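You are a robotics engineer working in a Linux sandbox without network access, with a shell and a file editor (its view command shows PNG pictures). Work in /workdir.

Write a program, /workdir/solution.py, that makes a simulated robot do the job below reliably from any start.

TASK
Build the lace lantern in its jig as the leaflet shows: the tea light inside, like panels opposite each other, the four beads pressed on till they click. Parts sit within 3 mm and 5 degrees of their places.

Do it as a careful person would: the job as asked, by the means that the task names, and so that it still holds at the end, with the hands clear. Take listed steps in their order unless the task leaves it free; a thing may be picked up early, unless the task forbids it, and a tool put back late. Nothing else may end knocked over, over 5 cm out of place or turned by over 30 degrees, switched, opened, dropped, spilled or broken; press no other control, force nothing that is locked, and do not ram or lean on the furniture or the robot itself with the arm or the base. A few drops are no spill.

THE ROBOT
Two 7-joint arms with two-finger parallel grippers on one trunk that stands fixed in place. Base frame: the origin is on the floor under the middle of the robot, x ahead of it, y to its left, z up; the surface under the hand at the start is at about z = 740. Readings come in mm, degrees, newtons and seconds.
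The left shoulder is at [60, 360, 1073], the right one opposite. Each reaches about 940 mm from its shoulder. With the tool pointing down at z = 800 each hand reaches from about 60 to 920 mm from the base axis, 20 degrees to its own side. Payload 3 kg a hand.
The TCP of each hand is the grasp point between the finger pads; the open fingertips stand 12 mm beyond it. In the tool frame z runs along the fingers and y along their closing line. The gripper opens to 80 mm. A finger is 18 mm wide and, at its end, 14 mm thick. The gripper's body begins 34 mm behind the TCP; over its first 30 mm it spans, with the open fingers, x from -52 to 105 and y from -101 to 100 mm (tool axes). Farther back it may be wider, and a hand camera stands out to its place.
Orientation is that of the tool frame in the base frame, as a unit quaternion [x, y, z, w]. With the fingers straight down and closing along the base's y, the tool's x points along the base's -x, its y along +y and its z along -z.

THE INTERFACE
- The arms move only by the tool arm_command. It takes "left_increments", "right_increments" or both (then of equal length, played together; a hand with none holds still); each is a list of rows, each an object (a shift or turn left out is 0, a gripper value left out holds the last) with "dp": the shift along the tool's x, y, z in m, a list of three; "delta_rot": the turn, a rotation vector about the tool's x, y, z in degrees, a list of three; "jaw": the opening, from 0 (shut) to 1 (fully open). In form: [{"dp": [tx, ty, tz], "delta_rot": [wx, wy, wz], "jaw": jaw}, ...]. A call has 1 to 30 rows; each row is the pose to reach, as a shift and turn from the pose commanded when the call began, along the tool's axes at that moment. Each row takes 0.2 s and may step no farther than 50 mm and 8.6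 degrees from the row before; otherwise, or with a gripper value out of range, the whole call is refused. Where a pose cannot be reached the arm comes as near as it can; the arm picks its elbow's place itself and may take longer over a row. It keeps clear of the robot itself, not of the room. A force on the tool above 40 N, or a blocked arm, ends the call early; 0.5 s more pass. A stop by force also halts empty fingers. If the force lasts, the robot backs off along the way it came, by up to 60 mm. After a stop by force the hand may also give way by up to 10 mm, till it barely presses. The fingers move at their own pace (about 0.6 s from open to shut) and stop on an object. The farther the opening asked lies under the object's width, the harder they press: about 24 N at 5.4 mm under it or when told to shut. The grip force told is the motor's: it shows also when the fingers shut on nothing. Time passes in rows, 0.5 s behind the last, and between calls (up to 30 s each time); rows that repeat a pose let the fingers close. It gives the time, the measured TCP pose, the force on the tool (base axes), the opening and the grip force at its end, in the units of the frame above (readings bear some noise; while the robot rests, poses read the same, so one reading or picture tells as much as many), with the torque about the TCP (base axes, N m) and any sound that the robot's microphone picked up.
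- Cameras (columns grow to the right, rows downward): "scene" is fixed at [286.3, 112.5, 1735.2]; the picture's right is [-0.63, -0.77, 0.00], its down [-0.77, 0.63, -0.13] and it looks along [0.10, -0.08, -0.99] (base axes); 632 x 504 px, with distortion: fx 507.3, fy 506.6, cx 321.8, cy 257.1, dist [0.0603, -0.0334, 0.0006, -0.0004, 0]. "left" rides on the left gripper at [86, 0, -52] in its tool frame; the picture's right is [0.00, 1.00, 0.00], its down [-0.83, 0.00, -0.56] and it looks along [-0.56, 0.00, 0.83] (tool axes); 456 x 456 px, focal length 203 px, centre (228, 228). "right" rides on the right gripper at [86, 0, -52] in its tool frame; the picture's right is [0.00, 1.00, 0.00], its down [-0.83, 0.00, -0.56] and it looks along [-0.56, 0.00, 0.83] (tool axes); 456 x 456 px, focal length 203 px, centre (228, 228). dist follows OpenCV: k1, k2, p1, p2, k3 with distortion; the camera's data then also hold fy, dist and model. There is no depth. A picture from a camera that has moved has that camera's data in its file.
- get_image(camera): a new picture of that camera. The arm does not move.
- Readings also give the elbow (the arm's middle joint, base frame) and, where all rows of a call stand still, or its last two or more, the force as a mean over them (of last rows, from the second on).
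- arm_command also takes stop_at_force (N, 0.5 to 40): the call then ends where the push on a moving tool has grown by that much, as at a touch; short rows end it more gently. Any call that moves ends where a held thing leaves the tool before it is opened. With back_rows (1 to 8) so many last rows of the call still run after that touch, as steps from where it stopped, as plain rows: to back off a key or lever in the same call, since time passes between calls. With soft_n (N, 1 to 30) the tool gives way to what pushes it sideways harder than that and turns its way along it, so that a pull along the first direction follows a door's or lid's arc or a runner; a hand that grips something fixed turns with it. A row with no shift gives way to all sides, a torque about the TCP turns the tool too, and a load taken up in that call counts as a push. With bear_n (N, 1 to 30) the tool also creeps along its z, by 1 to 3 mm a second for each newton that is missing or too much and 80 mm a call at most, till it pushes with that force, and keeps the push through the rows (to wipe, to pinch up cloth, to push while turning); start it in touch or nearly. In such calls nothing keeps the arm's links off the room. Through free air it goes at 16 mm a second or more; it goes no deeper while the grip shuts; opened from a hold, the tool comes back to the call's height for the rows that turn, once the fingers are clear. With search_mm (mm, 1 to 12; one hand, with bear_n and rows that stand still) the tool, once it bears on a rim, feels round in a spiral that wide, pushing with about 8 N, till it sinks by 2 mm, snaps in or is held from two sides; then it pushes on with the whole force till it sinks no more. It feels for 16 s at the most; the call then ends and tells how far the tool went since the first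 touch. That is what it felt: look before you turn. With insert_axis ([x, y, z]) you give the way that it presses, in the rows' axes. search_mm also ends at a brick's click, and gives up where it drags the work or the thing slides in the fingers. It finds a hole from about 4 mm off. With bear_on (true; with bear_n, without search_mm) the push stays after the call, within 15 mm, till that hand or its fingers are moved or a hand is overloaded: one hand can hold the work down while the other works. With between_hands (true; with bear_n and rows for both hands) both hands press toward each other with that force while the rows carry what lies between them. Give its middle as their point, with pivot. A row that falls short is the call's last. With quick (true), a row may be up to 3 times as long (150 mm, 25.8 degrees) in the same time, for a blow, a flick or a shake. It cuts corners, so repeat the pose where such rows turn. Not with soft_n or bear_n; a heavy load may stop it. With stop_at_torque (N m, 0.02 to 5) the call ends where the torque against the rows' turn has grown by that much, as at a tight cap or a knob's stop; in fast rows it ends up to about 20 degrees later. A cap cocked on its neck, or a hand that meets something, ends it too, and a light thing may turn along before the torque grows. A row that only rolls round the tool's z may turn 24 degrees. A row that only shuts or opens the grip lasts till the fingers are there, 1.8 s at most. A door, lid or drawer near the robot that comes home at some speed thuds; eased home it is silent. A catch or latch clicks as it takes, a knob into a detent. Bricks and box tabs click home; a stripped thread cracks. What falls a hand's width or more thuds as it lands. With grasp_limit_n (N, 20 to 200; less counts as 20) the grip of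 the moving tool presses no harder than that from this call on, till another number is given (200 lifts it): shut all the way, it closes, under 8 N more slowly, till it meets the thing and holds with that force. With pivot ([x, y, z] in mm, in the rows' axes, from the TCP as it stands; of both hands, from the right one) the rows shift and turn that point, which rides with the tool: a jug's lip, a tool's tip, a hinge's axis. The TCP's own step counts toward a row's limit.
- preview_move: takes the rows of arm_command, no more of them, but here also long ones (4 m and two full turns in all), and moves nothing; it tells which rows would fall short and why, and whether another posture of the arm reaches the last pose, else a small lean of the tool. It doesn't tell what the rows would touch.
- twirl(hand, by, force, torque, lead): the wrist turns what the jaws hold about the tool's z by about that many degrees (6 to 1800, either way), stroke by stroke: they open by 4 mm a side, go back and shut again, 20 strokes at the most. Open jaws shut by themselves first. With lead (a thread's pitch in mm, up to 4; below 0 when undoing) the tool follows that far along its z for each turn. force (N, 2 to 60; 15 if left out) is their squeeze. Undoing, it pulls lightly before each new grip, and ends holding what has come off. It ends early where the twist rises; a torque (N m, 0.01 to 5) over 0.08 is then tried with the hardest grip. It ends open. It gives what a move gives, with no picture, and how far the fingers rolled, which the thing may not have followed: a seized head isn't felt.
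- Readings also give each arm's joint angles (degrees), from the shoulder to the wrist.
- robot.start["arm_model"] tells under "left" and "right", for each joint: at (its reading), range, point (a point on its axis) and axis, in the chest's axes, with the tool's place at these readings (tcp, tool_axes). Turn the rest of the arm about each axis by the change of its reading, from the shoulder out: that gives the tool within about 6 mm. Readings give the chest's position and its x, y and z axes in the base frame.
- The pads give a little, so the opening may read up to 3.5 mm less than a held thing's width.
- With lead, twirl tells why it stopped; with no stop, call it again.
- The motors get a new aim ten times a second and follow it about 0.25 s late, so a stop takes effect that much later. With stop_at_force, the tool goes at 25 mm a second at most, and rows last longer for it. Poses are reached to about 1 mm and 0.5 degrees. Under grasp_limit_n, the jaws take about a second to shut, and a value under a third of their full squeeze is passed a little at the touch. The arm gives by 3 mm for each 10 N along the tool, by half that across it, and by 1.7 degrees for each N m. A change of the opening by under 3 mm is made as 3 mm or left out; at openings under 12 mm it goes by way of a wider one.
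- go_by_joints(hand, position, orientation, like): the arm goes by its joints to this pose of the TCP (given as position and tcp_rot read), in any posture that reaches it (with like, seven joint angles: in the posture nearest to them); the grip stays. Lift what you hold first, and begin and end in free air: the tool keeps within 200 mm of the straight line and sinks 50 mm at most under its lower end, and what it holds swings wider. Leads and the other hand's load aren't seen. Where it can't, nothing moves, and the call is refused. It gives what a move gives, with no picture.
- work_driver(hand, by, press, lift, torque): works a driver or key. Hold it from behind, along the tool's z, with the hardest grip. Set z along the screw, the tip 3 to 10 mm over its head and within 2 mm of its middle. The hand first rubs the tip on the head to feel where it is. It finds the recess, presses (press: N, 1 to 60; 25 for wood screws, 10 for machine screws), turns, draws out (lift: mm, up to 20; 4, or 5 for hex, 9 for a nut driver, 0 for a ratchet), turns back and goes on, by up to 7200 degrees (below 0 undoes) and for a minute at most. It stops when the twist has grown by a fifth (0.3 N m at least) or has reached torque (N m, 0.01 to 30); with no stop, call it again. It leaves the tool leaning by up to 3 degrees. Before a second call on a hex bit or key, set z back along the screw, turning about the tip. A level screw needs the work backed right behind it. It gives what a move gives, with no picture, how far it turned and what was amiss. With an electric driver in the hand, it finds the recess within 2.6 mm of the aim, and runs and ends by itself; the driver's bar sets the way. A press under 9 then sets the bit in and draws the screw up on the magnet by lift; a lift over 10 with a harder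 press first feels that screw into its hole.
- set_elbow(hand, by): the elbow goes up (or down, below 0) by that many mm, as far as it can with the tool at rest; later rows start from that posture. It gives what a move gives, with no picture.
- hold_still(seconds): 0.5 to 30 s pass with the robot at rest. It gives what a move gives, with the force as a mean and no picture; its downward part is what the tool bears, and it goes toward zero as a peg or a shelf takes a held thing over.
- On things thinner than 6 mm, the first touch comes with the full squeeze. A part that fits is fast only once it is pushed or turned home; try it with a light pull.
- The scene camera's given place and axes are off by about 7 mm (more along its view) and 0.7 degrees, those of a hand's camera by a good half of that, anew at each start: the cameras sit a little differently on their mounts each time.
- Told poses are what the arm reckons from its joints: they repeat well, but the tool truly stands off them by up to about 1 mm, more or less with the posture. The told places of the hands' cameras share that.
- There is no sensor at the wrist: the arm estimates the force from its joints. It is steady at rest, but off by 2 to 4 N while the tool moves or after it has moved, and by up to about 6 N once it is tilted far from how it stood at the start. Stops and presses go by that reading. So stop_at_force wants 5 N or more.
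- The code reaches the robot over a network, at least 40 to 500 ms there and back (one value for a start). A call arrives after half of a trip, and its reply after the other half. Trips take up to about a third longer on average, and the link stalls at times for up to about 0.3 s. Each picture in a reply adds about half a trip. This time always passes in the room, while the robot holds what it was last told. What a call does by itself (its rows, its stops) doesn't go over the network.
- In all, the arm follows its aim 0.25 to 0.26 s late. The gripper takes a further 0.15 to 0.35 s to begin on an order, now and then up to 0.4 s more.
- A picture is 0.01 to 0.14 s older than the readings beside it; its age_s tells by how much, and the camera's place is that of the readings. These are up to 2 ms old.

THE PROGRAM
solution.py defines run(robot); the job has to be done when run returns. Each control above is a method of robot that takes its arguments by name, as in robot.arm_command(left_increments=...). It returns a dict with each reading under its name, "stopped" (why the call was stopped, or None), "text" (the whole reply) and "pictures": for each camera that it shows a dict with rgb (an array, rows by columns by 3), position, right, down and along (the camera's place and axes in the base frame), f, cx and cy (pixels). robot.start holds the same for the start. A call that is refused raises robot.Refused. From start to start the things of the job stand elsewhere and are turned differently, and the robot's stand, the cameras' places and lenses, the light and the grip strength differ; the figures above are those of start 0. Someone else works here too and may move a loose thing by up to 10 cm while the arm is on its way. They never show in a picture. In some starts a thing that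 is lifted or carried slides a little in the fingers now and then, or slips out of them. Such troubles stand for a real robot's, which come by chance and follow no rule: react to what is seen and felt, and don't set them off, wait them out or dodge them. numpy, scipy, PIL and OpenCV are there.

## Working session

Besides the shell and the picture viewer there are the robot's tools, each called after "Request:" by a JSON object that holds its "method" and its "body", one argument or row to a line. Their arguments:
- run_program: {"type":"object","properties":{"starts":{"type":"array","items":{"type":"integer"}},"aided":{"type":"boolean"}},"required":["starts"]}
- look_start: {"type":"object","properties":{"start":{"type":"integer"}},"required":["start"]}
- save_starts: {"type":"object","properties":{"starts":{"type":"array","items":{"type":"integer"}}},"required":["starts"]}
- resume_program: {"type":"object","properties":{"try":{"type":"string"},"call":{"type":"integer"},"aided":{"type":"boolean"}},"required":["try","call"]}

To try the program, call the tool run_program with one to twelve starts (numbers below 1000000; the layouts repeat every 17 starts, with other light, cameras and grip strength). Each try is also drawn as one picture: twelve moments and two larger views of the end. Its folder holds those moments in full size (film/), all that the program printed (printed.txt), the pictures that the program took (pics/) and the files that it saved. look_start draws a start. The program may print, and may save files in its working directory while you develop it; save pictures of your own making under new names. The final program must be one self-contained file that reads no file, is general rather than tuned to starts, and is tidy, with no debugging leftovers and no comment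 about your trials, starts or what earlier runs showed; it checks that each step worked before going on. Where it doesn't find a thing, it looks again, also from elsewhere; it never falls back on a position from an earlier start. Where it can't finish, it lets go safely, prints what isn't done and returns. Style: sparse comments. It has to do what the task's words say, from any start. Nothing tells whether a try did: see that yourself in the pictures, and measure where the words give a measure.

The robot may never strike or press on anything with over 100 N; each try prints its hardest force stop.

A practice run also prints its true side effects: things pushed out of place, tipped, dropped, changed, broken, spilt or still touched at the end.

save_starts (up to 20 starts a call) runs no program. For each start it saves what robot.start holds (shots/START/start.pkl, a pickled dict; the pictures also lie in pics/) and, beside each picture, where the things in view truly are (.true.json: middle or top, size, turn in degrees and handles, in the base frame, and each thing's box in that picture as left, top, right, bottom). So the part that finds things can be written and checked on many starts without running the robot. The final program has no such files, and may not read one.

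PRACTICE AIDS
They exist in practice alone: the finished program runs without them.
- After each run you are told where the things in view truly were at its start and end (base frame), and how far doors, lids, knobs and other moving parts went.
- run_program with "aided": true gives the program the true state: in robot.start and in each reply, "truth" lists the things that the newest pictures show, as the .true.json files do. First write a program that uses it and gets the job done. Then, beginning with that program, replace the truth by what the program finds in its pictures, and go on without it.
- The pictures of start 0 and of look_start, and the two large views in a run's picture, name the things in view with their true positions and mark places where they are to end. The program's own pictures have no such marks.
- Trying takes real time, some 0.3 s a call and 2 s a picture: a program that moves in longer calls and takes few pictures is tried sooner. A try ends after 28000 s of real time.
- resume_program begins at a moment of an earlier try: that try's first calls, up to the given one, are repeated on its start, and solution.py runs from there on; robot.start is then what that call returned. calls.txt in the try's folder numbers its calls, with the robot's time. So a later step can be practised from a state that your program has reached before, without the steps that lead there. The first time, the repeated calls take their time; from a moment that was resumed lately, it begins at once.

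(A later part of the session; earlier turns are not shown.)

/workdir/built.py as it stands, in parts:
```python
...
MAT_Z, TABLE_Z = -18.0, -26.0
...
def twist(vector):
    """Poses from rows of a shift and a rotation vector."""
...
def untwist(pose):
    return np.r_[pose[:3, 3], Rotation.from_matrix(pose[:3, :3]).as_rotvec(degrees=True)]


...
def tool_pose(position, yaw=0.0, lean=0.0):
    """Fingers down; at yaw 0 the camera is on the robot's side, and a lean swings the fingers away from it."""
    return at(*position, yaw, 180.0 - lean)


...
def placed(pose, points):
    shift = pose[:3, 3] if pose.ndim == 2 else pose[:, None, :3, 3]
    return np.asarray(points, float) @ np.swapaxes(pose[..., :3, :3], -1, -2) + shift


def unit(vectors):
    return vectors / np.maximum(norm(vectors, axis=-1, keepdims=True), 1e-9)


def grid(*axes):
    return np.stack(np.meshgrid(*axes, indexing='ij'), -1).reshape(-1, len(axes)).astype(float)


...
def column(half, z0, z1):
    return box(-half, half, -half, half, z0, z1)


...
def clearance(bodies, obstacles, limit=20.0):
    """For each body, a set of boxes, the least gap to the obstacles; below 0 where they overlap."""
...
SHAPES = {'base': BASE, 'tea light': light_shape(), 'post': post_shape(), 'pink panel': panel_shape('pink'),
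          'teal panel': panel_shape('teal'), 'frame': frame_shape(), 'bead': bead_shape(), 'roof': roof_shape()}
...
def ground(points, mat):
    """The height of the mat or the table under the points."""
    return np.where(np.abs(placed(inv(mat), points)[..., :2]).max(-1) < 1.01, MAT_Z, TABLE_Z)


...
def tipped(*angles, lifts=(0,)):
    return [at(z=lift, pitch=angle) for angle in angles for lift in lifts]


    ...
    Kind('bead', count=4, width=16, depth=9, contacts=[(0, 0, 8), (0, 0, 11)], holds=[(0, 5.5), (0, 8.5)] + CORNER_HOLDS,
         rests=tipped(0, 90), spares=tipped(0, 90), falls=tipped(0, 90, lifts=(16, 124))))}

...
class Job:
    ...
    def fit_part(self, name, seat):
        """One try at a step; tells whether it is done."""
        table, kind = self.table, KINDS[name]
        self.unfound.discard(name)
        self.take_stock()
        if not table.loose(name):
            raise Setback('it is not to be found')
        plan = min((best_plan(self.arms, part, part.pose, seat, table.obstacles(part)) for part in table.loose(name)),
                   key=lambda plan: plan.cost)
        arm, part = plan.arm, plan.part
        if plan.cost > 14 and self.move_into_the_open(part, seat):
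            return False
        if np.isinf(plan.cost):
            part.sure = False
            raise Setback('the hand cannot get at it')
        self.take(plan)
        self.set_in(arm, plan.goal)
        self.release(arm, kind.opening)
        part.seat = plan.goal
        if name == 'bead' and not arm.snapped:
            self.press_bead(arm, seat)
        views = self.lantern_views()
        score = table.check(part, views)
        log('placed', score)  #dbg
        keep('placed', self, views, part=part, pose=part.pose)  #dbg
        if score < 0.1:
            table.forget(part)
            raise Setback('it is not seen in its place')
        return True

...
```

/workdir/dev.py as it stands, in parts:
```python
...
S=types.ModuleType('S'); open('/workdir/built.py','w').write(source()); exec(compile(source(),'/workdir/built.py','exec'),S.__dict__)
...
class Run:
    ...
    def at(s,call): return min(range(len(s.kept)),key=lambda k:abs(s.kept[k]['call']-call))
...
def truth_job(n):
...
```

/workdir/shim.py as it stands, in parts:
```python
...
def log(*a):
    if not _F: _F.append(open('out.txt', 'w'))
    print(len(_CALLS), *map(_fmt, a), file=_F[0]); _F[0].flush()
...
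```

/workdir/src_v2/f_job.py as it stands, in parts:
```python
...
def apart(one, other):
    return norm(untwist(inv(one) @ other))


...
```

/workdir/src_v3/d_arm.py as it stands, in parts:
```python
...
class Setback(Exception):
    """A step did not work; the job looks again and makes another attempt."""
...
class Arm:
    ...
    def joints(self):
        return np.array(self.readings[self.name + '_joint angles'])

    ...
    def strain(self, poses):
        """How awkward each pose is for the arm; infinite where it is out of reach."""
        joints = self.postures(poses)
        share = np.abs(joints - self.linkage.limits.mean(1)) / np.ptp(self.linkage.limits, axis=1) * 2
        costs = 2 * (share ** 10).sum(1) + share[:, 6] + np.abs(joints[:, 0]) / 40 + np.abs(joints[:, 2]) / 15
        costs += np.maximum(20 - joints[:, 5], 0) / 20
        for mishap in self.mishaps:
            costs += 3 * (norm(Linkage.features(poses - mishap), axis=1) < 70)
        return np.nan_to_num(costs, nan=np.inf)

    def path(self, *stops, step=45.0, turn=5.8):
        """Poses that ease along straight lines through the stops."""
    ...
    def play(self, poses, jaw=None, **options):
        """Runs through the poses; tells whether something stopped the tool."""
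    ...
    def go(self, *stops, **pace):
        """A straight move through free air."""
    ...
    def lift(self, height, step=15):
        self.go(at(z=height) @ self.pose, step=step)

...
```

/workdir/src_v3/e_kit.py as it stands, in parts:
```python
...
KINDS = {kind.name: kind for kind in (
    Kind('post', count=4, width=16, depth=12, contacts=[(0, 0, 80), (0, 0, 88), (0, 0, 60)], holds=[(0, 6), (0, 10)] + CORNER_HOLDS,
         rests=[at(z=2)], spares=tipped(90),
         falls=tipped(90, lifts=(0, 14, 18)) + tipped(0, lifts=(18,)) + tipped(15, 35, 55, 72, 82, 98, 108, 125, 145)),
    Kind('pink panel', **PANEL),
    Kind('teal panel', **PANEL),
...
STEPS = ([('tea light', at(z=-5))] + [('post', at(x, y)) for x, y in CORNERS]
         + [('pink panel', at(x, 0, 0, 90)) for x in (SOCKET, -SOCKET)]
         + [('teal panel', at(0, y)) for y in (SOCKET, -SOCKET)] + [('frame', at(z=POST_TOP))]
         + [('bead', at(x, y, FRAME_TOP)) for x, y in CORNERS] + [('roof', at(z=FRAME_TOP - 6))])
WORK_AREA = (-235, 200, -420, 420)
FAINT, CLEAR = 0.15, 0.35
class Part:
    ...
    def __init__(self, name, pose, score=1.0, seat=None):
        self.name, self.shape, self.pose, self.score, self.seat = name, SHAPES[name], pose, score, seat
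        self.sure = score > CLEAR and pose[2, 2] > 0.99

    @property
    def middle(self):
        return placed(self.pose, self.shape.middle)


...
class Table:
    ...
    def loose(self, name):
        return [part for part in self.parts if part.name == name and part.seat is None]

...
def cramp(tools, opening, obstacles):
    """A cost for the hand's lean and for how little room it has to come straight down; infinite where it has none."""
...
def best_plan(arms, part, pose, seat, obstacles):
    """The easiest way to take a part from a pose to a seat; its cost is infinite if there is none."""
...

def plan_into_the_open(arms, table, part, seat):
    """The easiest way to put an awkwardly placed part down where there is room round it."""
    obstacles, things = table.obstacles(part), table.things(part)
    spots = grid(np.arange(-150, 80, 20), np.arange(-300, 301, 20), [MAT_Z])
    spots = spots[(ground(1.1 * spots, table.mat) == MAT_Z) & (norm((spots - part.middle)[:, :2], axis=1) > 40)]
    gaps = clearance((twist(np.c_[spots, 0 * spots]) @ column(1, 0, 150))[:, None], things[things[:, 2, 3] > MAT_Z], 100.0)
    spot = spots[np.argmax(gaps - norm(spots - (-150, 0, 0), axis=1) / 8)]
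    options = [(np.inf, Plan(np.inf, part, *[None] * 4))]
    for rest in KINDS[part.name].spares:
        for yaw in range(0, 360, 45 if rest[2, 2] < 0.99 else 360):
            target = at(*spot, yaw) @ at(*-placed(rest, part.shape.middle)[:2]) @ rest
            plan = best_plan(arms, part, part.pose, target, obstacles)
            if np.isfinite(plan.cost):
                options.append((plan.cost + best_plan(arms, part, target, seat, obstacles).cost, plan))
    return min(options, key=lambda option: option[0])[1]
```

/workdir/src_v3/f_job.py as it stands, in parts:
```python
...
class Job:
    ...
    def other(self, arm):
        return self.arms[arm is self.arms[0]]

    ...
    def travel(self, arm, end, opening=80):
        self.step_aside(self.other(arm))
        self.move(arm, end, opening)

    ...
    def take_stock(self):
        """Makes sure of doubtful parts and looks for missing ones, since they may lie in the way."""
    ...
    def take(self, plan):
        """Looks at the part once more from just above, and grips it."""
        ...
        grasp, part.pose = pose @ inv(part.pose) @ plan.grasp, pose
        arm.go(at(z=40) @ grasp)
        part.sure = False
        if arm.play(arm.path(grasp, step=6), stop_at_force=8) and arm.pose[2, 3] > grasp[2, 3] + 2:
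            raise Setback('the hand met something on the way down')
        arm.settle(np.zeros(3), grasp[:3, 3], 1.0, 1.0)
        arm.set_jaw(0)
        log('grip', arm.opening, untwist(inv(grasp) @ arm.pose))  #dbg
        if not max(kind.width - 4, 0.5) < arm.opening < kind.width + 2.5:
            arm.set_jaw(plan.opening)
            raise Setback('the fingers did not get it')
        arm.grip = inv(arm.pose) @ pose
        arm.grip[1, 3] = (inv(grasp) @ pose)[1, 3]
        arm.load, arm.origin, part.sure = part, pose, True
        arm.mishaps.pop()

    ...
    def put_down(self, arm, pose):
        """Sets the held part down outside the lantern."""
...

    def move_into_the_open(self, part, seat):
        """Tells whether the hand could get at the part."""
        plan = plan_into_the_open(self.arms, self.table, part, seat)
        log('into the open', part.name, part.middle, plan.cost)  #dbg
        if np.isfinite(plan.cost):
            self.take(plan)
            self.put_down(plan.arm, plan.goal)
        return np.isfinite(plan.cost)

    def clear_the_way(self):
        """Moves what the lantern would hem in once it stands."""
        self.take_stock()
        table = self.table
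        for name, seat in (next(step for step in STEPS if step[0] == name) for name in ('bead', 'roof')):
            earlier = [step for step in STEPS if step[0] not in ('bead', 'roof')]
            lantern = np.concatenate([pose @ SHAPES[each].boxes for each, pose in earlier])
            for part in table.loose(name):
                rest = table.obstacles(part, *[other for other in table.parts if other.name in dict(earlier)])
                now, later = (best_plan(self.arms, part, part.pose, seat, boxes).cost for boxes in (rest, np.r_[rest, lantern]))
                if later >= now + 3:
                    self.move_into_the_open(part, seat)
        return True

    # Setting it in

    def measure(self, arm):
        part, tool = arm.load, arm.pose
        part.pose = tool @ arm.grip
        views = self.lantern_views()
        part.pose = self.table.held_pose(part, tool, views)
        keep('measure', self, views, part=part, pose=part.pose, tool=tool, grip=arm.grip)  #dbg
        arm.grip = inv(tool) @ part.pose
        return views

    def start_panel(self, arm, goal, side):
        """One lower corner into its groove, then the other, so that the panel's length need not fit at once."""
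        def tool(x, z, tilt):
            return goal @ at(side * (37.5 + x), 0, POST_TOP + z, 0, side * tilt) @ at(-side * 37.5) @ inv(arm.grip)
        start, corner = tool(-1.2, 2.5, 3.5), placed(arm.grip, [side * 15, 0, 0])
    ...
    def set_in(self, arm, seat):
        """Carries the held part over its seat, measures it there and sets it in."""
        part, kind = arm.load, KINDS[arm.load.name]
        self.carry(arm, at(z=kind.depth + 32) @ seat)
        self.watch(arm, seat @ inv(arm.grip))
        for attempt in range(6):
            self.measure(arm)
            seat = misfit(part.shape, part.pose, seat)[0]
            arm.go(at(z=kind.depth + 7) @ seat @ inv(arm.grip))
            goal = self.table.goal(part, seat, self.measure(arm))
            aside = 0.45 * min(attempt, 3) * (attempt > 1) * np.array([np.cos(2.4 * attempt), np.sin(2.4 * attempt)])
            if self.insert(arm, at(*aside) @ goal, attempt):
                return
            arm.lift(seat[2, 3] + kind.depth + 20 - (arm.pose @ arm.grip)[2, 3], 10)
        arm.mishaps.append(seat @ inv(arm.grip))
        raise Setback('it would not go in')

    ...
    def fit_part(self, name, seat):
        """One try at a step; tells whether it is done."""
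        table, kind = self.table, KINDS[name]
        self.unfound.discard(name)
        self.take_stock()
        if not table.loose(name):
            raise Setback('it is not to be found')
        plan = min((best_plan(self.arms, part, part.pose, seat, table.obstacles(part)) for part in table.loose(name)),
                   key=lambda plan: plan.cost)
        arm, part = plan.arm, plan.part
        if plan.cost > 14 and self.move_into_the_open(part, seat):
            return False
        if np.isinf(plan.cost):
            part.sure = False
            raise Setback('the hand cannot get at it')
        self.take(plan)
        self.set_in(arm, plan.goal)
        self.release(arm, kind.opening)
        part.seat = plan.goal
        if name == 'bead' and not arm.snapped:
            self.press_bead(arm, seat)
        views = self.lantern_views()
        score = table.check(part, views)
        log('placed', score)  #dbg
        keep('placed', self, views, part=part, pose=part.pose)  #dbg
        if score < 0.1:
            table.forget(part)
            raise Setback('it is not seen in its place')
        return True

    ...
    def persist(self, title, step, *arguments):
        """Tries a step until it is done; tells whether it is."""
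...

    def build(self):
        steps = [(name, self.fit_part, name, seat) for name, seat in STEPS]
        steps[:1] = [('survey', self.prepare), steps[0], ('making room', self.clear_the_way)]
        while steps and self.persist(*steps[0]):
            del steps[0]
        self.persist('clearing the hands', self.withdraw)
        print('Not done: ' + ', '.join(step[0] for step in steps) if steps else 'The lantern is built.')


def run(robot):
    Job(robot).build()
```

```bash
cd /workdir && cat dev.py build.py shim.py t15.py t14.py
```

```text
import sys, types, pickle, glob, time, numpy as np, cv2
from mont import montage
np.set_printoptions(precision=2,suppress=True,linewidth=220)
def source(): return ''.join(open(f).read() for f in sorted(glob.glob('/workdir/src/*.py')))
S=types.ModuleType('S'); open('/workdir/built.py','w').write(source()); exec(compile(source(),'/workdir/built.py','exec'),S.__dict__)
def load(run): return pickle.load(open(f'/workdir/runs/{run}/log.pkl','rb'))
def draw(view,items,scale=3,crop=None,boxes=None,gain=1.0,label=None,rot=True):
    im=cv2.resize(np.clip(view.rgb[...,::-1]*gain,0,255).astype(np.uint8),None,fx=scale,fy=scale,interpolation=cv2.INTER_CUBIC)
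    allp=[]
    for shape,T in items:
        P,g,off,w=S.edge_matches(view,shape,T,np.zeros((0,4,4)) if boxes is None else boxes,1.5)
        uv=view.pixels(S.placed(np.linalg.inv(view.pose),P)); allp.append(view.pixels(S.placed(np.linalg.inv(view.pose)@T,shape.points)))
        for q,o,ww in zip(uv,off,w):
            cv2.circle(im,tuple(np.round(((q+.5)*scale-.5)*16).astype(int)),16,(0,255,0) if abs(o)<.6 and ww>.05 else (0,0,255),-1,cv2.LINE_AA,4)
    if crop:
        a=allp[0]; c=((a.min(0)+a.max(0))/2*scale).astype(int); c=np.clip(c,crop//2,im.shape[0]-crop//2)
        im=im[c[1]-crop//2:c[1]+crop//2,c[0]-crop//2:c[0]+crop//2]
    im=cv2.rotate(im,cv2.ROTATE_180) if rot else im.copy()
    if label: cv2.putText(im,label,(4,14),0,0.45,(0,255,255),1)
    return im
class A:
    def __init__(s,n): s.name=n; s.kit=S.at(550,0,766); s.mount=np.eye(4); s.offset=np.zeros(3); s.told=np.eye(4); s.birch=np.array([0.03,-0.09])
def oldview(entry,arms):
    tag,h,pic,st=entry; hands=[]
    for n,a in arms.items():
        T=S.at(*st[n+'_position']); T[:3,:3]=S.Rotation.from_quat(st[n+'_tcp_rot']).as_matrix()
        hands.append((a,T@S.hand_boxes(st[n+'_gripper_width'])))
    v=S.View(pic,arms[h],hands); v.tag=tag; v.st=st
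    v.tool=S.at(*st[h+'_position']); v.tool[:3,:3]=S.Rotation.from_quat(st[h+'_tcp_rot']).as_matrix()
    v.lever=v.told[:3,3]-v.tool[:3,3]
    return v
NONE=np.zeros((0,4,4))

KIND={'post':'post','pink lace':'pink panel','teal lace':'teal panel','tea light':'tea light','frame':'frame','roof':'roof','bead':'bead'}
def truth_parts(tr,B):
    out=[]
    for t in tr:
        k=[v for n,v in KIND.items() if n in t['name']]
        if not k: continue
        k=k[0]; c=np.array(t['centre'])-B; z=t['foot_top_z'][0]-B[2]+(12 if k=='post' else 0)
        out.append((k,S.at(c[0],c[1],z,t['yaw'])))
    return out
def setup(n):
    L=load(f'011_start{n}'); B,d=pickle.load(open('/workdir/cal11.pkl','rb'))[n]; arms={h:A(h) for h in d}
    for h in d: arms[h].__dict__.update(d[h])
    V=[oldview(l,arms) for l in L]
    for v in V[:14]: S.anchor(v,NONE)
    tr={}
    for l in L[:14]:
        for t in l[3]['truth']: tr[(t['name'],tuple(t['centre']))]=t
    return B,arms,V,truth_parts(tr.values(),B)
def arms0():
    arms={h:A(h) for h in('left','right')}
    arms['right'].kit=S.at(503.6,-15.2,766.4,-.35); arms['right'].mount=S.twist([3.3,2.1,-6.9,-.28,0,-.28])
    arms['left'].kit=S.at(502.5,-13.5,765.3,-.23); arms['left'].mount=S.twist([1.4,1.45,5.14,.18,-.03,.35])
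    return arms
S.log=lambda *a: None; S.keep=lambda *a,**k: None
class Run:
    def __init__(s,run):
        s.dir=glob.glob(f'/workdir/runs/{run}')[0]; d=pickle.load(open(s.dir+'/log.pkl','rb')); s.kept,s.calls=d['kept'],d['calls']
        fs=sorted((f for f in glob.glob(s.dir+'/pics/*.png') if not f.split('/')[-1].startswith('000')),key=lambda f:int(f.split('/')[-1].split('_')[0]))
        ns=[k+1 for k,c in enumerate(s.calls) if c[2]['pictures']]; assert len(ns)==len(fs),(len(ns),len(fs)); s.files=dict(zip(ns,fs))
    def pic(s,number,cam):
        p=dict(s.calls[number-1][2]['pictures'][cam]); p['rgb']=cv2.imread(s.files[number])[...,::-1]; p['number']=number; return p
    def scene(s,k):
        e=s.kept[k] if isinstance(k,(int,np.integer)) else k
        job=S.Job.__new__(S.Job); job.readings=pickle.load(open('/workdir/shots/0/start.pkl','rb'))
        for c in s.calls[:e['call']]:
            if c[0]!='get_image' and c[0]!='preview_move': job.readings.update(c[2])
        job.arms=[S.Arm(None,job.readings,n,a['side']) for n,a in e['arms'].items()]
        for a in job.arms: a.__dict__.update(e['arms'][a.name])
        arms={a.name:a for a in job.arms}; views=[]
        for v in e['views']:
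            w=S.View(s.pic(v['number'],v['arm']),arms[v['arm']],[(arms[n],h) for n,h in v['hands']]); w.locate(S.untwist(v['own_error'])); views.append(w)
        t=job.table=S.Table(); t.parts=[S.Part(*p) for p in e['parts']]; t.base=t.parts[0]; t.fixtures=list(e['fixtures']); t.mat=e['mat']
        return e,job,views,(t.parts[e['part']] if e['part'] is not None else None)
    def at(s,call): return min(range(len(s.kept)),key=lambda k:abs(s.kept[k]['call']-call))
    def show(s,calls,out='/workdir/v/a.png',scale=2.5,crop=450,cols=4,gain=1.3):
        ims=[]
        for c in calls:
            e,job,views,part=s.scene(s.at(c))
            for v in views:
                items=[(S.SHAPES[e['name']],e['pose'])]
                ims.append(draw(v,items,scale,crop,job.table.things(part),gain,f"{e['call']} {e['tag']} {v.arm.name}"))
        montage(ims,out,cols)
def wire(view,boxes,scale=3,centre=None,crop=500,gain=1.1,col=(0,255,0)):
    im=cv2.resize(np.clip(view.rgb[...,::-1]*gain,0,255).astype(np.uint8),None,fx=scale,fy=scale,interpolation=cv2.INTER_CUBIC)
    C=S.grid([-1,1],[-1,1],[-1,1]); px=lambda P:(view.pixels(S.placed(np.linalg.inv(view.pose),P))+.5)*scale-.5
    for b in boxes:
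        W=S.placed(b,C); q=px(W); z=S.placed(np.linalg.inv(view.pose),W)[:,2]
        for i in range(8):
            for j in range(i):
                if abs(C[i]-C[j]).sum()==2 and min(z[i],z[j])>10: cv2.line(im,tuple((q[i]*16).astype(int)),tuple((q[j]*16).astype(int)),col,1,cv2.LINE_AA,4)
    if centre is not None:
        c=np.clip(px(np.array([centre]))[0].astype(int),crop//2,im.shape[0]-crop//2); im=im[c[1]-crop//2:c[1]+crop//2,c[0]-crop//2:c[0]+crop//2]
    return cv2.rotate(im,cv2.ROTATE_180)
def truth_job(n):
    import json
    tr={}
    for f in glob.glob(f'/workdir/shots/{n}/pics/*.true.json'):
        d=json.load(open(f)); d=d if isinstance(d,list) else d.get('things',d.get('truth'))
        for t in d: tr[(t['name'],tuple(t['centre']))]=t
    tr=list(tr.values()); B=np.array([t['centre'] for t in tr if 'frame' in t['name']][0],float)+[110,-230,0]; B[2]=766
    class Rb: start=pickle.load(open(f'/workdir/shots/{n}/start.pkl','rb'))
    J=S.Job(Rb); J.leaf=(172,0); T=J.table; T.mat=S.box(-191,111,-352,352,-26,-18)
    for a in J.arms: a.kit=S.at(*B)
    for t in tr:
        c=np.array(t['centre'])-B
        if 'leaflet' in t['name']:
            yaw=t['yaw']+90; x=c[0]+np.tan(np.radians(yaw))*c[1]-np.tan(np.radians(30))*(c[2]+26)/np.cos(np.radians(yaw))
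            J.leaf=x-LEAF,yaw
    T.fixtures.append(S.at(J.leaf[0],0,-26,J.leaf[1],30)@S.box(0,60,-330,330,-40,305))
    for k,Q in truth_parts(tr,B):
        if k=='bead' and Q[2,3]<-26.6: Q=S.at(Q[0,3],Q[1,3],-18,{6:153,10:0}.get(n,0),90)@S.at(z=-9.8)
        if k in('bead','roof','tea light','frame'): T.parts.append(S.Part(k,Q))
    T.parts+=[S.Part('post',S.at(x,y,-4)) for x in (0,60) for y in (130,190)]+[S.Part(k+' panel',S.at(x,-160,-18,90)) for k,x in (('teal',-81),('pink',-29),('teal',23),('pink',75))]
    T.note_holders(); return J
LEAF=27
import sys, glob
src=''.join(open(f).read() for f in sorted(glob.glob('/workdir/src/*.py')))
if 'final' in sys.argv: src=''.join(l for l in src.splitlines(True) if not l.rstrip().endswith('#dbg'))
else: src+=open('/workdir/shim.py').read()+''.join(open(f).read() for f in sys.argv[1:])
compile(src,'solution.py','exec'); open('/workdir/solution.py','w').write(src); print(src.count('\n'),'lines')


import pickle as _pickle, traceback as _tb, time as _time
np.set_printoptions(precision=2, suppress=True, linewidth=250)
_KEPT, _CALLS, _F = [], [], []
def _fmt(a):
    if isinstance(a, (float, np.floating)): return '%.2f' % a
    if isinstance(a, (list, tuple)): return '[' + ', '.join(map(_fmt, a)) + ']'
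    return ' '.join(str(a).split())
def log(*a):
    if not _F: _F.append(open('out.txt', 'w'))
    print(len(_CALLS), *map(_fmt, a), file=_F[0]); _F[0].flush()
def keep(tag, job, views, part=None, **data):
    _KEPT.append(dict(tag=tag, call=len(_CALLS), arms={a.name: dict(kit=a.kit, mount=a.mount, offset=a.offset, birch=a.birch, side=a.side) for a in job.arms},
                      views=[dict(number=v.number, arm=v.arm.name, hands=[(a.name, h) for a, h in v.told_hands], own_error=v.own_error) for v in views],
                      parts=[(p.name, p.pose.copy(), p.score, p.seat) for p in job.table.parts], part=job.table.parts.index(part) if part in job.table.parts else None,
                      name=part and part.name, fixtures=list(job.table.fixtures), mat=job.table.mat, **data))
class _Rec:
    def __init__(s, robot): s.r, s.start, s.Refused = robot, robot.start, robot.Refused
    def __getattr__(s, name):
        def call(**kw):
            out = getattr(s.r, name)(**kw)
            _CALLS.append((name, {k: v for k, v in kw.items() if 'increments' not in k}, dict(out, pictures={c: {k: v for k, v in p.items() if k != 'rgb'} for c, p in out['pictures'].items()})))
            for p in out['pictures'].values(): p['number'] = len(_CALLS)
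            if 'heard' in out['text']: log('HEARD', [l for l in out['text'].split('\n') if l.startswith('heard')])
            return out
        return call
_run = run
def run(robot):
    try:
        _run(_Rec(robot))
    except Exception:
        log(_tb.format_exc()); print(_tb.format_exc()[-600:])
    finally:
        log('cpu', _time.process_time())
        _pickle.dump(dict(kept=_KEPT, calls=_CALLS), open('log.pkl', 'wb'))
from dev import *
from numpy.linalg import inv,norm
for n in map(int,sys.argv[1:]):
    J=truth_job(n); T=J.table; kind=S.KINDS['bead']; rows={}
    for name,seat in S.STEPS[:11]:
        for p in T.loose('bead'):
            G=(p.pose@kind.grips); c=S.cramp(G.reshape(-1,4,4),kind.opening,T.obstacles(p))
            rows.setdefault(f'{p.middle[:2].round()}{"L" if p.pose[2,2]<.5 else ""} ',[]).append(min(S.easiest(a,G,c)[0].min() for a in J.arms))
        if T.loose(name): p=min(T.loose(name),key=lambda p:norm(p.middle[:2])); p.pose=p.seat=seat
    print(n,'leaf',np.round(J.leaf),len(rows),*[p+' '.join('%.0f'%c if c<99 else '-' for c in r) for p,r in rows.items() if max(r)>5],sep=' | ',flush=True)
from dev import *
from numpy.linalg import inv,norm
S.log=lambda *a: print(*a)
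for n in map(int,sys.argv[1:]):
    ps,fx,mat,B,parts=pickle.load(open(f'v/tab{n}.pkl','rb'))
    class Rb: start=pickle.load(open(f'shots/{n}/start.pkl','rb'))
    J=S.Job(Rb); T=J.table; T.parts=[S.Part(*p) for p in ps]; T.parts[0].seat=np.eye(4); T.fixtures=fx; T.mat=mat
    for p in T.parts:
        if p.name=='tea light': p.pose=p.seat=S.STEPS[0][1]
    for a in J.arms: a.kit=S.at(*B)
    J.take_stock=lambda:None
    def take(pl): pl.arm.load=pl.part; J.pl=pl
    def put(arm,pose): 
        pl=J.pl; end=pl.goal@inv(pl.part.pose)@pl.grasp; print('  ->',S.untwist(pose),np.degrees(np.arccos(-.999999*pl.grasp[2,2])),np.degrees(np.arccos(-.999999*end[2,2]))); arm.load.pose=pose; arm.load=None
    J.take=take; J.put_down=put; t=time.time(); J.clear_the_way(); out=[round(time.time()-t)]
    for name,seat in S.STEPS[1:]:
        pl=min([S.best_plan(J.arms,p,p.pose,seat,T.obstacles(p)) for p in T.loose(name)],key=lambda p:p.cost)
        end=pl.goal@inv(pl.part.pose)@pl.grasp
        if pl.cost>4: out.append(f'{name[:4]} {pl.arm.name[0]} {pl.cost:.1f}'+(f' {np.degrees(np.arccos(-pl.grasp[2,2])):.0f}/{np.degrees(np.arccos(np.clip(-end[2,2],-1,1))):.0f} {pl.part.middle.round()}' if pl.cost>6 else ''))
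        pl.part.pose=pl.part.seat=seat
    print(n,*out,sep='|',flush=True)
```

```bash
cd /workdir && export OMP_NUM_THREADS=1 OPENBLAS_NUM_THREADS=1 && time python3 t15.py 0 1 2 3 4 5 6 7 8 9 10 11 12 13 14 15 16; ls shots/4/pics; cat runs/016_start0/out.txt | head -70
```

```text
0 | leaf | [178.  -3.] | 4 | [119.  76.] 1 1 1 1 - - - - - - - | [-49. 149.] 6 6 3 1 1 1 1 1 1 1 1
1 | leaf | [172   0] | 4 | [103.  52.] 1 1 1 1 - - - - - - - | [  30. -224.] - - - - - - - 3 1 1 1
2 | leaf | [172   0] | 4 | [ 85. -24.] 2 2 - - - - - - - - -
3 | leaf | [172   0] | 4
4 | leaf | [172   0] | 4 | [ 91. -66.] 2 2 - - - - - - 5 5 - | [-74. -95.] - - - - - - - - - 2 3 | [  -4. -128.] - - - - - - - - - - -
5 | leaf | [171.   6.] | 4 | [ 99. 146.] - - - 3 2 1 1 1 1 1 1 | [-11. -85.] - - - - - - - - 4 3 -
6 | leaf | [167.  -9.] | 4 | [165.  57.]L - - - - - - - - - - - | [-12. -89.] - - - - - - - - - 2 4
7 | leaf | [161.   9.] | 4
8 | leaf | [179.   9.] | 4 | [  -6. -160.] - - - - - - - - 4 3 4 | [-75. -94.] 5 5 5 - - - - - - 2 3
9 | leaf | [172   0] | 4 | [ 103. -114.] - - - - - - - 3 1 1 1
10 | leaf | [186.  -9.] | 4 | [ 126. -175.]L - - - - - - - - 2 2 2 | [ -88. -221.] - - - - - - - - 4 1 1
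11 | leaf | [172   0] | 4 | [-37. 151.] - - 3 3 1 2 2 2 2 2 2 | [ 107. -218.] - - - - - - - 1 1 1 1
12 | leaf | [172   0] | 4
13 | leaf | [172   0] | 4 | [102. -18.] 1 1 3 3 - - - - - - - | [  -4. -184.] - - - - - - - - 3 2 2
14 | leaf | [182.  -5.] | 4
15 | leaf | [172   0] | 4 | [  -6. -122.] - - - - - - - - - - - | [ 162. -125.]L - - - - - - - 2 1 1 1 | [83. -1.] 2 2 2 2 2 2 - - - - - | [164. -44.]L 2 2 - - - - - - - - -
16 | leaf | [157.   9.] | 4 | [  -3. -110.] - - - - - - - - - 2 2
000_left.json
000_left.png
000_left.true.json
000_right.json
000_right.png
000_right.true.json
000_scene.json
000_scene.png
000_scene.true.json
0 == survey 0.00
6 base 0.64 [-47.91 -19.09 -0.13 0.08 0.02 -0.02]
19 cal left [504.02 -14.94 765.46 -0. -0. 0.1 ] [ 1.78 1.21 5.6 0.19 -0.05 -0.01] [0.13, 0.23, 0.07, 0.13, 0.04, 0.09, 0.18]
32 cal right [503.91 -14.87 765.34 0. -0. 0. ] [ 3.38 1.23 -5.85 -0.35 0.09 -0.63] [0.25, 0.14, 0.35, 0.14, 0.05, 0.04, 0.22]
32 spot post [0.49, [ 0.15 130.01 -4.15 0.02 -0.13 -0.36]] [0.49, [ 60.32 130.12 -4.19 -0.06 -0.24 89.79]] [0.46, [ 0.3 190. -4.19 0.02 -0.11 -1.93]] [0.45, [ 60.05 189.83 -4.05 -0. -0.16 89.15]]
32 spot teal panel [0.50, [ 23.76 -160.29 -17.91 -0.5 -0.12 90.29]] [0.47, [ -81.36 -159.71 -17.7 0.22 0.14 89.53]]
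32 spot pink panel [0.51, [ 73.7 -159.47 -18.02 0.53 0.57 90.11]] [0.46, [ -28.83 -159.82 -17.8 -0.09 0.06 90.06]]
32 spot roof [0.61, [ 43.82 -291.6 -17.71 0.02 0.27 28.26]]
32 spot frame [0.76, [-109.85 229.94 -10.2 0.12 0.12 -0.03]]
32 spot tea light [0.74, [-115.84 -8.99 -17.63 -0.05 0.06 0. ]]
32 spot bead [0.71, [-48.88 148.92 -18.04 0.01 0.01 -0. ]] [0.71, [-166.95 -228.71 -17.99 0.01 0. -0. ]] [0.70, [-161.7 125.14 -17.99 0. 0.03 -0. ]] [0.13, [117.96 75.54 -26.03 0.06 0. 0. ]]
32 == tea light 38.60
41 spot bead [0.30, [119.13 75.59 -26.01 0.05 0.02 0. ]] [0.22, [-6.93 1.99 1.92 12.93 35.89 6.23]]
50 spot bead [0.45, [119.08 75.52 -25.97 0. -0.03 -0. ]]
50 plan tea light right 2.76 56 [-115.81 -8.97 1.51] grip [ 0. 0. 19.] lean [0.11 0.03]
55 hover 0.74 0.60 [-0.08 -0.31 -0.07 -0.17 -0.06 0. ] nearby [0.60, [-0.06 -0.37 -0.07]]
58 grip 36.40 [-0.41 0.2 -0.35 -0.23 0.4 0.03]
63 watch 6.52 6.52 [-136.38 236.29 130.1 ] [ 29. -10. 3. 158. 120. 24. -143.]
66 held 0.26 [-0.5 -0.06 0.01 -0.03 0.12 -0. ] 0.26 [-0.73 -0.05 0.21 0. 0.65 0. ]
69 held 0.23 [-0.16 0.05 -0.11 -0.02 0.15 -0. ] 0.23 [-0.18 0.06 -0.09 -0.04 0.49 0. ]
75 height -0.30
79 check tea light 0.32 [ 0.44 -0.16 -0.56 -0.03 0.11 -0. ]
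79 placed 0.32
79 == making room 142.10
79 into the open bead [119.07 75.52 -16.22] 3.62
79 plan bead left 3.62 34 [119.07 75.52 -16.22] grip [ 1.48 0. 19.37] lean [ 9.97 10. ]
85 hover 0.45 0.37 [-0.34 0.12 0.01 -0.01 0.02 -0. ] nearby [0.37, [-0.35 0.12 0.01]]
88 grip 15.10 [-0.09 -0.22 -0.16 -0.24 0.13 -0.03]
95 == post 203.90
105 spot bead [0.68, [-149.36 -1.44 -18.06 0.02 -0.01 -0. ]]
105 plan post left 1.74 34 [ 60.03 189.78 47.37] grip [-0. 0. 86.] lean [0.21 0.03]
110 hover 0.49 0.58 [ 0.5 -0.16 0. -0.02 0.15 1.46] nearby [0.38, [-47.61 15.2 -0.01]]
114 grip 15.80 [-1.04 0.2 -0.38 -0.31 0.23 0.03]
120 watch 11.69 11.69 [-150.59 -234.65 155.66] [ 27. -16. 3. 160. 131. 16. -142.]
123 held 0.43 [ 0.51 -0.48 -0.03 -0.05 -0.12 0.43] 0.44 [ 0.68 -0.51 -0.11 -0.04 -0.34 0.68]
126 held 0.45 [ 0.07 0.01 -0.05 -0.14 -0.12 -0.05] 0.45 [ 0.16 0.02 -0.09 -0.15 -0.18 -0.12]
129 height 0.05
133 check post 0.58 [ 0.11 -0.11 -0.2 0.12 0.08 0.26]
133 placed 0.58
133 == post 261.60
133 plan post left 1.88 34 [ 0.15 189.89 47.16] grip [ 0. -0. 86.] lean [0.15 0.03]
140 hover 0.47 0.58 [0.28 0. 0.01 0.01 0.22 0.34] nearby [0.38, [ 0.72 15.3 -0.02]]
143 grip 15.80 [ 0.29 -0.36 0.72 -0.09 -0.08 -0.18]
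148 watch 11.78 11.78 [ 150.44 -233.38 155.59] [ 4. 27. 3. 102. 34. 86. -141.]
151 held 0.43 [ 0.32 -0.03 -0.44 0.12 -0.12 -0.57] 0.43 [ 0.47 -0.01 -0.56 0.12 -0.31 -0.81]
154 held 0.43 [ 0.18 0.15 -0.07 0.06 -0.09 -0. ] 0.43 [ 0.28 0.16 -0.13 0.07 -0.19 0.03]
158 height 11.07
159 STOPPED left stopped in row 3 (left hand): it sank and bears again, or is held from two sides; the commanded pose is now th [-41.89 -42.59 84.84]
159 searched 0.07 [-0.03 -0.33 0.07 0.03 0.27 0.21]
163 check post 0.58 [ 0.04 -0.02 0.08 0.04 0.23 -0.3 ]
163 placed 0.58
163 == post 303.70
163 plan post left 1.69 34 [ 60.18 130.04 47.17] grip [ 0. 0. 86.] lean [0.21 0.03]
169 hover 0.49 0.58 [ 0.04 -0.68 -0. -0. 0.23 -0.05] nearby [0.42, [ -0.48 -16.31 0.01]]
172 grip 15.80 [-0.67 0.27 0.02 -0.29 -0.18 0.31]
177 watch 10.71 10.71 [ 178.37 -194.28 155.74] [ 7. 30. 3. 98. 44. 77. -130.]
180 held 0.43 [ 0.36 -0.47 -0.26 -0.08 0.01 -0.21] 0.43 [ 0.41 -0.49 -0.28 -0.09 0.06 -0.18]
183 held 0.42 [ 0.02 0.22 0.14 -0. 0.11 0.05] 0.42 [-0.43 0.18 0.47 0.06 1.27 0.42]
186 height -0.22
190 check post 0.55 [-0.23 0.02 -0.25 0.24 0.08 -0.12]
190 placed 0.55
190 == post 339.80
190 plan post left 1.86 34 [ 0.04 130.01 47.25] grip [ 0. -0. 86.] lean [0.13 0.03]
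196 hover 0.49 0.57 [ 0.25 -0.19 -0.02 0.04 0.21 0.38] nearby [0.32, [ 2.33 -20.51 0.02]]
199 grip 15.80 [ 0.45 0.28 -0.41 -0.24 0.11 -0.19]
204 watch 10.71 10.76 [ 93.88 -194.23 155.71] [ 8. 18. 4. 118. 47. 71. -134.]
207 held 0.42 [-0.28 0.02 -0.04 -0.04 -0.11 -0.12] 0.43 [-0.44 0.03 -0.05 -0.04 -0.01 -0.26]
210 held 0.42 [ 0.22 -0.18 -0.06 -0.05 0.2 -0.28] 0.42 [ 0.15 -0.18 -0.04 -0.05 0.33 -0.37]
217 height -0.07
221 check post 0.58 [ 0.42 0.12 -0.04 0.34 0.14 -0.21]
real	9m32.517s
user	7m42.828s
sys	1m48.760s
```

```bash
cd /workdir && python3 - <<'EOF'
import re
def sub(f,a,b):
    s=open(f).read(); assert s.count(a)==1,(f,a,s.count(a)); open(f,'w').write(s.replace(a,b))
sub('src/d_arm.py',"""        costs += np.maximum(20 - joints[:, 5], 0) / 20
""","""        costs += np.maximum(20 - joints[:, 5], 0) / 20 + np.maximum(-self.side * poses[:, 1, 3] - 60, 0) / 40
""")
s=open('src/e_kit.py').read()
s=s[:s.index('def plan_into_the_open')]+'''def grippable(part, pose, obstacles):
    kind = KINDS[part.name]
    return np.isfinite(cramp((pose @ kind.grips).reshape(-1, 4, 4), kind.opening, obstacles)).any()


def hemmed_in(arms, table, part, seat):
    """Whether a part that is needed late will be much harder to get at once the walls stand."""
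    walls = [(name, pose) for name, pose in STEPS if name not in TOPPING]
    rest = table.obstacles(part, *[other for other in table.parts if other.name in dict(walls)])
    built = np.concatenate([rest] + [pose @ SHAPES[name].boxes for name, pose in walls])
    return best_plan(arms, part, part.pose, seat, built).cost >= best_plan(arms, part, part.pose, seat, rest).cost + 3


def plan_into_the_open(arms, table, part, seat):
    """The easiest way to put an awkwardly placed part down where there is room round it, if there is one."""
    obstacles, things = table.obstacles(part), table.things(part)
    skews = (0, 20, -20, 40, -40) if part.name == 'bead' and part.pose[2, 2] < 0.5 else (0,)
    poses = [at(*part.middle, skew) @ at(*-part.middle) @ part.pose for skew in skews]
    pose = next((pose for pose in poses if grippable(part, pose, obstacles)), None)
    if pose is None:
        return None
    spots = grid(np.arange(-150, 80, 20), np.arange(-300, 301, 20), [MAT_Z])
    spots = spots[(ground(1.1 * spots, table.mat) == MAT_Z) & (norm((spots - part.middle)[:, :2], axis=1) > 40)]
    gaps = clearance((twist(np.c_[spots, 0 * spots]) @ column(1, 0, 150))[:, None], things[things[:, 2, 3] > MAT_Z], 100.0)
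    spot = spots[np.argmax(gaps - norm(spots - (-150, 0, 0), axis=1) / 8)]
    options = [(np.inf, None)]
    for rest in KINDS[part.name].spares[pose is not poses[0]:]:
        for yaw in range(0, 360, 45 if rest[2, 2] < 0.99 else 360):
            target = at(*spot, yaw) @ at(*-placed(rest, part.shape.middle)[:2]) @ rest
            plan = best_plan(arms, part, pose, target, obstacles)
            if np.isfinite(plan.cost):
                later = best_plan(arms, part, target, seat, obstacles).cost
                options.append((plan.cost + min(later, 50), plan._replace(goal=plan.goal @ inv(pose) @ part.pose)))
    return min(options, key=lambda option: option[0])[1]


def plan_nudge(arms, table, part):
    """The easiest push with the side of a finger after which a part can be gripped: arm, opening, start and end."""
    obstacles, floor, options = table.obstacles(part), ground(part.middle, table.mat), [(np.inf, None)]
    for yaw, length in grid(range(0, 360, 30), (20, 40)):
        way = at(*part.middle[:2], floor, yaw)
        shifts = twist(np.outer(np.linspace(0, length, 6), [*way[:3, 0], 0, 0, 0]))
        gaps = clearance((shifts @ part.pose)[:, None] @ part.shape.solid, table.things(part)[table.things(part)[:, 2, 3] > MAT_Z])
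        if (gaps.min() < min(gaps[0], 3) or (ground(placed(shifts[-1] @ part.pose, part.shape.points), table.mat) != floor).any()
                or not grippable(part, shifts[-1] @ part.pose, obstacles)):
            continue
        back = placed(inv(way) @ part.pose, part.shape.points)[:, 0].min() - 9
        for opening in (0, 20, 40, 60):
            aside = opening and opening / 2 + 7
            starts = np.array([way @ tool_pose((back - 5, side * aside, 15), turn) for side in (-1, 1) for turn in (0, 180)])
            ends = at(*5 * way[:3, 0]) @ shifts[-1] @ starts
            costs = cramp(starts, opening, obstacles) + cramp(ends, opening, obstacles) + length / 20 + opening / 40
            options += [(cost, (arm, opening, start, end)) for arm in arms for cost, start, end in zip(costs + arm.strain(starts), starts, ends)]
    return min(options, key=lambda option: option[0])[1]
'''
s=s.replace("WORK_AREA = (","TOPPING = ('bead', 'roof')\nWORK_AREA = (")
open('src/e_kit.py','w').write(s)
s=open('src/f_job.py').read()
a=s.index('    def move_into_the_open'); b=s.index('    # Setting it in')
s=s[:a]+'''    def move_into_the_open(self, part, seat):
        """Tells whether the hand could get at the part."""
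        plan = plan_into_the_open(self.arms, self.table, part, seat)
        log('into the open', part.name, part.middle, plan and plan.cost)  #dbg
        if plan:
            self.take(plan)
            self.put_down(plan.arm, plan.goal)
        return bool(plan)

    def nudge(self, part):
        """Pushes a part out of a corner where the fingers cannot close on it; tells whether there was a way."""
        plan = plan_nudge(self.arms, self.table, part)
        part.sure = False
        if plan:
            arm, opening, start, end = plan
            log('nudge', part.name, part.middle, arm.name, opening, untwist(start), end[:3, 3])  #dbg
            arm.mishaps.append(start)
            self.travel(arm, at(z=40) @ start, opening)
            if arm.play(arm.path(start, step=6), stop_at_force=8) or arm.play(arm.path(end, step=3), stop_at_force=8):
                raise Setback('the hand met something')
            part.pose = at(*(1 - 5 / apart(start, end)) * (end - start)[:3, 3]) @ part.pose
            arm.go(at(*3 * unit(start - end)[:3, 3]) @ end)
            arm.lift(45)
        return bool(plan)

    def clear_the_way(self):
        """Moves what the lantern would hem in, as soon as the hand can get at it."""
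        self.take_stock()
        for name in TOPPING:
            seat = dict(STEPS)[name]
            for part in self.table.loose(name):
                if part.hemmed is None:
                    part.hemmed = hemmed_in(self.arms, self.table, part, seat)
                if part.hemmed and self.move_into_the_open(part, seat):
                    return False
        return True

'''+s[b:]
s=s.replace("at(*3 * unit(start - end)[:3, 3])","at(*3 * unit((start - end)[:3, 3]))")
s=s.replace('''        if np.isinf(plan.cost):
            part.sure = False
            raise Setback('the hand cannot get at it')
        self.take(plan)
        self.set_in(arm, plan.goal)
''','''        if np.isinf(plan.cost):
            if any(self.nudge(part) for part in table.loose(name)):
                return False
            raise Setback('the hand cannot get at it')
        self.take(plan)
        arm.mishaps.append(plan.goal @ inv(arm.grip))
        self.set_in(arm, plan.goal)
        arm.mishaps.pop()
''')
s=s.replace("        arm.mishaps.append(seat @ inv(arm.grip))\n","")
s=s.replace("< arm.opening < kind.width + 2.5:","< arm.opening < kind.width + (2.5 if pose[2, 2] > 0.5 else 6):")
a=s.index('    def build(self)'); b=s.index('def run(robot)')
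s=s[:a]+'''    def build(self):
        steps = list(STEPS)
        if self.persist('survey', self.prepare):
            for name, seat in STEPS:
                if name not in TOPPING and name != 'tea light':
                    self.persist('making room', self.clear_the_way)
                if not self.persist(name, self.fit_part, name, seat):
                    break
                del steps[0]
        self.persist('clearing the hands', self.withdraw)
        print('Not done: ' + ', '.join(name for name, _ in steps) if steps else 'The lantern is built.')


'''+s[b:]
open('src/f_job.py','w').write(s)
sub('src/e_kit.py',"        self.sure = score > CLEAR and pose[2, 2] > 0.99\n","        self.sure, self.hemmed = score > CLEAR and pose[2, 2] > 0.99, None\n")
EOF
cat > t16.py <<'EOF'
from dev import *
from numpy.linalg import inv,norm
for n in map(int,sys.argv[1:]):
    J=truth_job(n); T=J.table; t=time.time(); print('layout',n)
    for name,seat in S.STEPS:
        if name not in S.TOPPING and name!='tea light':
            for p in T.loose('bead')+T.loose('roof'):
                st=dict(S.STEPS)[p.name]
                if p.hemmed is None: p.hemmed=S.hemmed_in(J.arms,T,p,st)
                if p.hemmed:
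                    pl=S.plan_into_the_open(J.arms,T,p,st)
                    if pl: print('  before',name,p.middle,'->',S.untwist(pl.goal),'%.1f'%pl.cost); p.pose=pl.goal; p.hemmed=None
        for _ in range(3):
            pl=min([S.best_plan(J.arms,p,p.pose,seat,T.obstacles(p)) for p in T.loose(name)],key=lambda p:p.cost); p=pl.part
            if pl.cost<=14: break
            o=S.plan_into_the_open(J.arms,T,p,seat)
            if o: print('  open',p.middle,pl.cost,'->',S.untwist(o.goal),o.cost); p.pose=o.goal; continue
            o=S.plan_nudge(J.arms,T,p); print('  nudge',p.middle,o and (o[0].name,o[1],S.untwist(o[2]),o[3][:3,3]))
            if o: p.pose=S.at(*(1-5/S.apart(o[2],o[3]))*(o[3]-o[2])[:3,3])@p.pose
        if pl.cost>5: print('  ',name,p.middle,pl.arm.name,'%.1f'%pl.cost)
        p.pose=p.seat=seat
    print('  t %.0f'%(time.time()-t),flush=True)
EOF
export OMP_NUM_THREADS=1 OPENBLAS_NUM_THREADS=1 MALLOC_TRIM_THRESHOLD_=2000000000 MALLOC_MMAP_THRESHOLD_=2000000000; (python3 t16.py 4 6 > o1.txt 2>&1 & python3 t16.py 15 10 > o2.txt 2>&1; wait); cat o1.txt o2.txt
```

```text
layout 4
  before post [ 91.   -66.    -8.26] -> [-150.    0.  -18.   -0.   -0.  120.] 5.2
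  before frame [-74.   -95.    -8.26] -> [-150. -300.  -18.    0.    0.   45.] 5.3
  nudge [  -4.   -128.     -8.26] ('right', 40, array([  23.  , -150.13,   -3.  , -127.28,  127.28,    0.  ]), array([  23.  , -125.13,   -3.  ]))
  t 69
layout 6
  before post [165.05  56.97 -18.  ] -> [-153.33   50.84   -9.87  -54.34   77.6    54.34] 4.8
  before post [-150.     60.     -9.87] -> [-150.     90.26   -9.87  -69.28   69.28   69.28] 2.8
  before post [-150.    100.     -9.87] -> [-150.     50.26   -9.87  -69.28   69.28   69.28] 2.9
  before post [-150.     60.     -9.87] -> [-150.     90.26   -9.87  -69.28   69.28   69.28] 2.9
  before pink panel [-150.    100.     -9.87] -> [-140.26   40.     -9.87 -127.28    0.    127.28] 3.6
  before frame [-12.   -89.    -8.26] -> [-130.  -40.  -18.    0.    0.  135.] 6.5
   bead [-150.     40.     -9.87] left 11.5
  t 79
layout 15
  before post [83.   -1.   -8.26] -> [-150.    0.  -18.    0.   -0. -105.] 4.2
  before post [163.94 -44.   -18.  ] -> [-143.11  106.89   -9.87  100.84   41.77 -100.84] 4.8
  before post [-150.    100.     -9.87] -> [  50.   -290.26   -9.87   69.28   69.28  -69.28] 3.6
  before post [  50.   -300.     -9.87] -> [-150.    109.74   -9.87   69.28   69.28  -69.28] 3.4
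  before post [-150.    100.     -9.87] -> [  50.   -290.26   -9.87   69.28   69.28  -69.28] 3.4
  before pink panel [  50.   -300.     -9.87] -> [-140.26  100.     -9.87 -127.28    0.    127.28] 3.9
  before pink panel [ 161.94 -125.    -18.  ] -> [  56.89 -293.11   -9.87  100.84   41.77 -100.84] 6.8
  before teal panel [  50.   -300.     -9.87] -> [ 50.   309.74  -9.87  69.28  69.28 -69.28] 8.0
  before teal panel [ 50.   300.    -9.87] -> [  50.   -290.26   -9.87   69.28   69.28  -69.28] 7.8
  before frame [  50.   -300.     -9.87] -> [ 50.   309.74  -9.87  69.28  69.28 -69.28] 7.8
   bead [-150.    100.     -9.87] right 13.9
   bead [ 50.   300.    -9.87] left 13.5
  nudge [  -6.   -122.     -8.26] ('right', 40, array([  21.  , -144.12,   -3.  , -127.28,  127.28,    0.  ]), array([  21.  , -119.12,   -3.  ]))
   bead [  -6.   -102.     -8.26] right 5.1
  t 89
layout 10
  before teal panel [ 125.94 -175.    -18.  ] -> [-143.11   -6.89   -9.87 -100.84   41.77  100.84] 5.8
  before frame [-150.     -0.     -9.87] -> [-143.11   33.11   -9.87 -100.84   41.77  100.84] 4.2
  open [-150.     40.     -9.87] 16.65375436533763 -> [-140.26  -20.     -9.87 -127.28    0.    127.28] 4.823302024835934
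   bead [-150.    -20.     -9.87] left 12.9
  t 53
```

```bash
cd /workdir && cat > ed.py <<'EOF'
def sub(f,a,b,n=1):
    f='/workdir/src/'+[x for x in __import__('os').listdir('/workdir/src') if x.startswith(f)][0]
    s=open(f).read(); assert s.count(a)==n,(f,a,s.count(a)); open(f,'w').write(s.replace(a,b))
def between(f,a,b,new):
    f='/workdir/src/'+[x for x in __import__('os').listdir('/workdir/src') if x.startswith(f)][0]
    s=open(f).read(); i=s.index(a); j=s.index(b,i+1) if b else len(s); open(f,'w').write(s[:i]+new+s[j:])
EOF
python3 - <<'EOF'
from ed import *
sub('e',"rests=tipped(0, 90), spares=tipped(0, 90),","rests=tipped(0, 90), spares=tipped(0, 10, 20, 90),")
between('e',"    options = [(np.inf, None)]\n    for rest in KINDS","def plan_nudge",'''    options, spares = [(np.inf, None)], KINDS[part.name].spares
    for rest in spares if pose is poses[0] else spares[-1:]:
        for yaw in range(0, 360, 45 if rest[2, 2] < 0.99 else 360):
            target = at(*spot, yaw) @ at(*-placed(rest, part.shape.middle)[:2]) @ rest
            plan = best_plan(arms, part, pose, target, obstacles)
            if np.isfinite(plan.cost):
                later = best_plan(arms, part, at(*spot) if rest[2, 2] > 0.9 else target, seat, obstacles).cost
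                options.append((plan.cost + 3 * min(later, 20), plan._replace(goal=plan.goal @ inv(pose) @ part.pose)))
        if len(options) > 1:
            break
    return min(options, key=lambda option: option[0])[1]


''')
sub('e',"    return best_plan(arms, part, part.pose, seat, built).cost >= best_plan(arms, part, part.pose, seat, rest).cost + 3\n",
"    now, later = (best_plan(arms, part, part.pose, seat, boxes).cost for boxes in (rest, built))\n    return later >= min(now + 3, 8)\n")
sub('f',"if plan.cost > 14 and self.move_into_the_open(part, seat):","if plan.cost > (8 if name == 'bead' else 15) and self.move_into_the_open(part, seat):")
EOF
sed -i 's/if pl.cost<=14: break/if pl.cost<=8: break/; s/p.pose=pl.goal; p.hemmed=None/p.pose=pl.goal if pl.goal[2,2]<.9 else S.at(*pl.goal[:2,3],-18); p.hemmed=None/' t16.py
export OMP_NUM_THREADS=1 OPENBLAS_NUM_THREADS=1 MALLOC_TRIM_THRESHOLD_=2000000000 MALLOC_MMAP_THRESHOLD_=2000000000; (python3 t16.py 10 6 > o1.txt 2>&1 & python3 t16.py 15 > o2.txt 2>&1; wait); cat o1.txt o2.txt
```

```text
layout 10
  before teal panel [ 125.94 -175.    -18.  ] -> [-143.11    6.89   -9.87  100.84   41.77 -100.84] 6.5
  before frame [-150.     -0.     -9.87] -> [-153.33   40.    -15.36   -0.     20.      0.  ] 12.6
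  t 64
layout 6
  before post [165.05  56.97 -18.  ] -> [-153.33   50.84   -9.87  -54.34   77.6    54.34] 4.8
  before post [-150.     60.     -9.87] -> [-153.33  100.    -15.36    0.     20.     -0.  ] 11.0
  before frame [-12.   -89.    -8.26] -> [-130.    0.  -18.    0.    0.   90.] 7.2
  t 65
layout 15
  before post [83.   -1.   -8.26] -> [-150.    0.  -18.    0.   -0. -105.] 4.2
  before post [163.94 -44.   -18.  ] -> [-143.11  106.89   -9.87  100.84   41.77 -100.84] 4.8
  before post [-150.    100.     -9.87] -> [  50.   -303.33  -15.36  -15.69   15.69   89.  ] 9.3
  before pink panel [ 161.94 -125.    -18.  ] -> [-140.26  100.     -9.87 -127.28    0.    127.28] 5.7
  before teal panel [-150.    100.     -9.87] -> [ 48.8  301.2  -16.66   3.93   9.48 -44.88] 9.5
  nudge [  -6.   -122.     -8.26] ('right', 40, array([  21.  , -144.12,   -3.  , -127.28,  127.28,    0.  ]), array([  21.  , -119.12,   -3.  ]))
   bead [  -6.   -102.     -8.26] right 5.1
  t 113
```

```bash
cd /workdir && python3 build.py
```

```text
1555 lines
```

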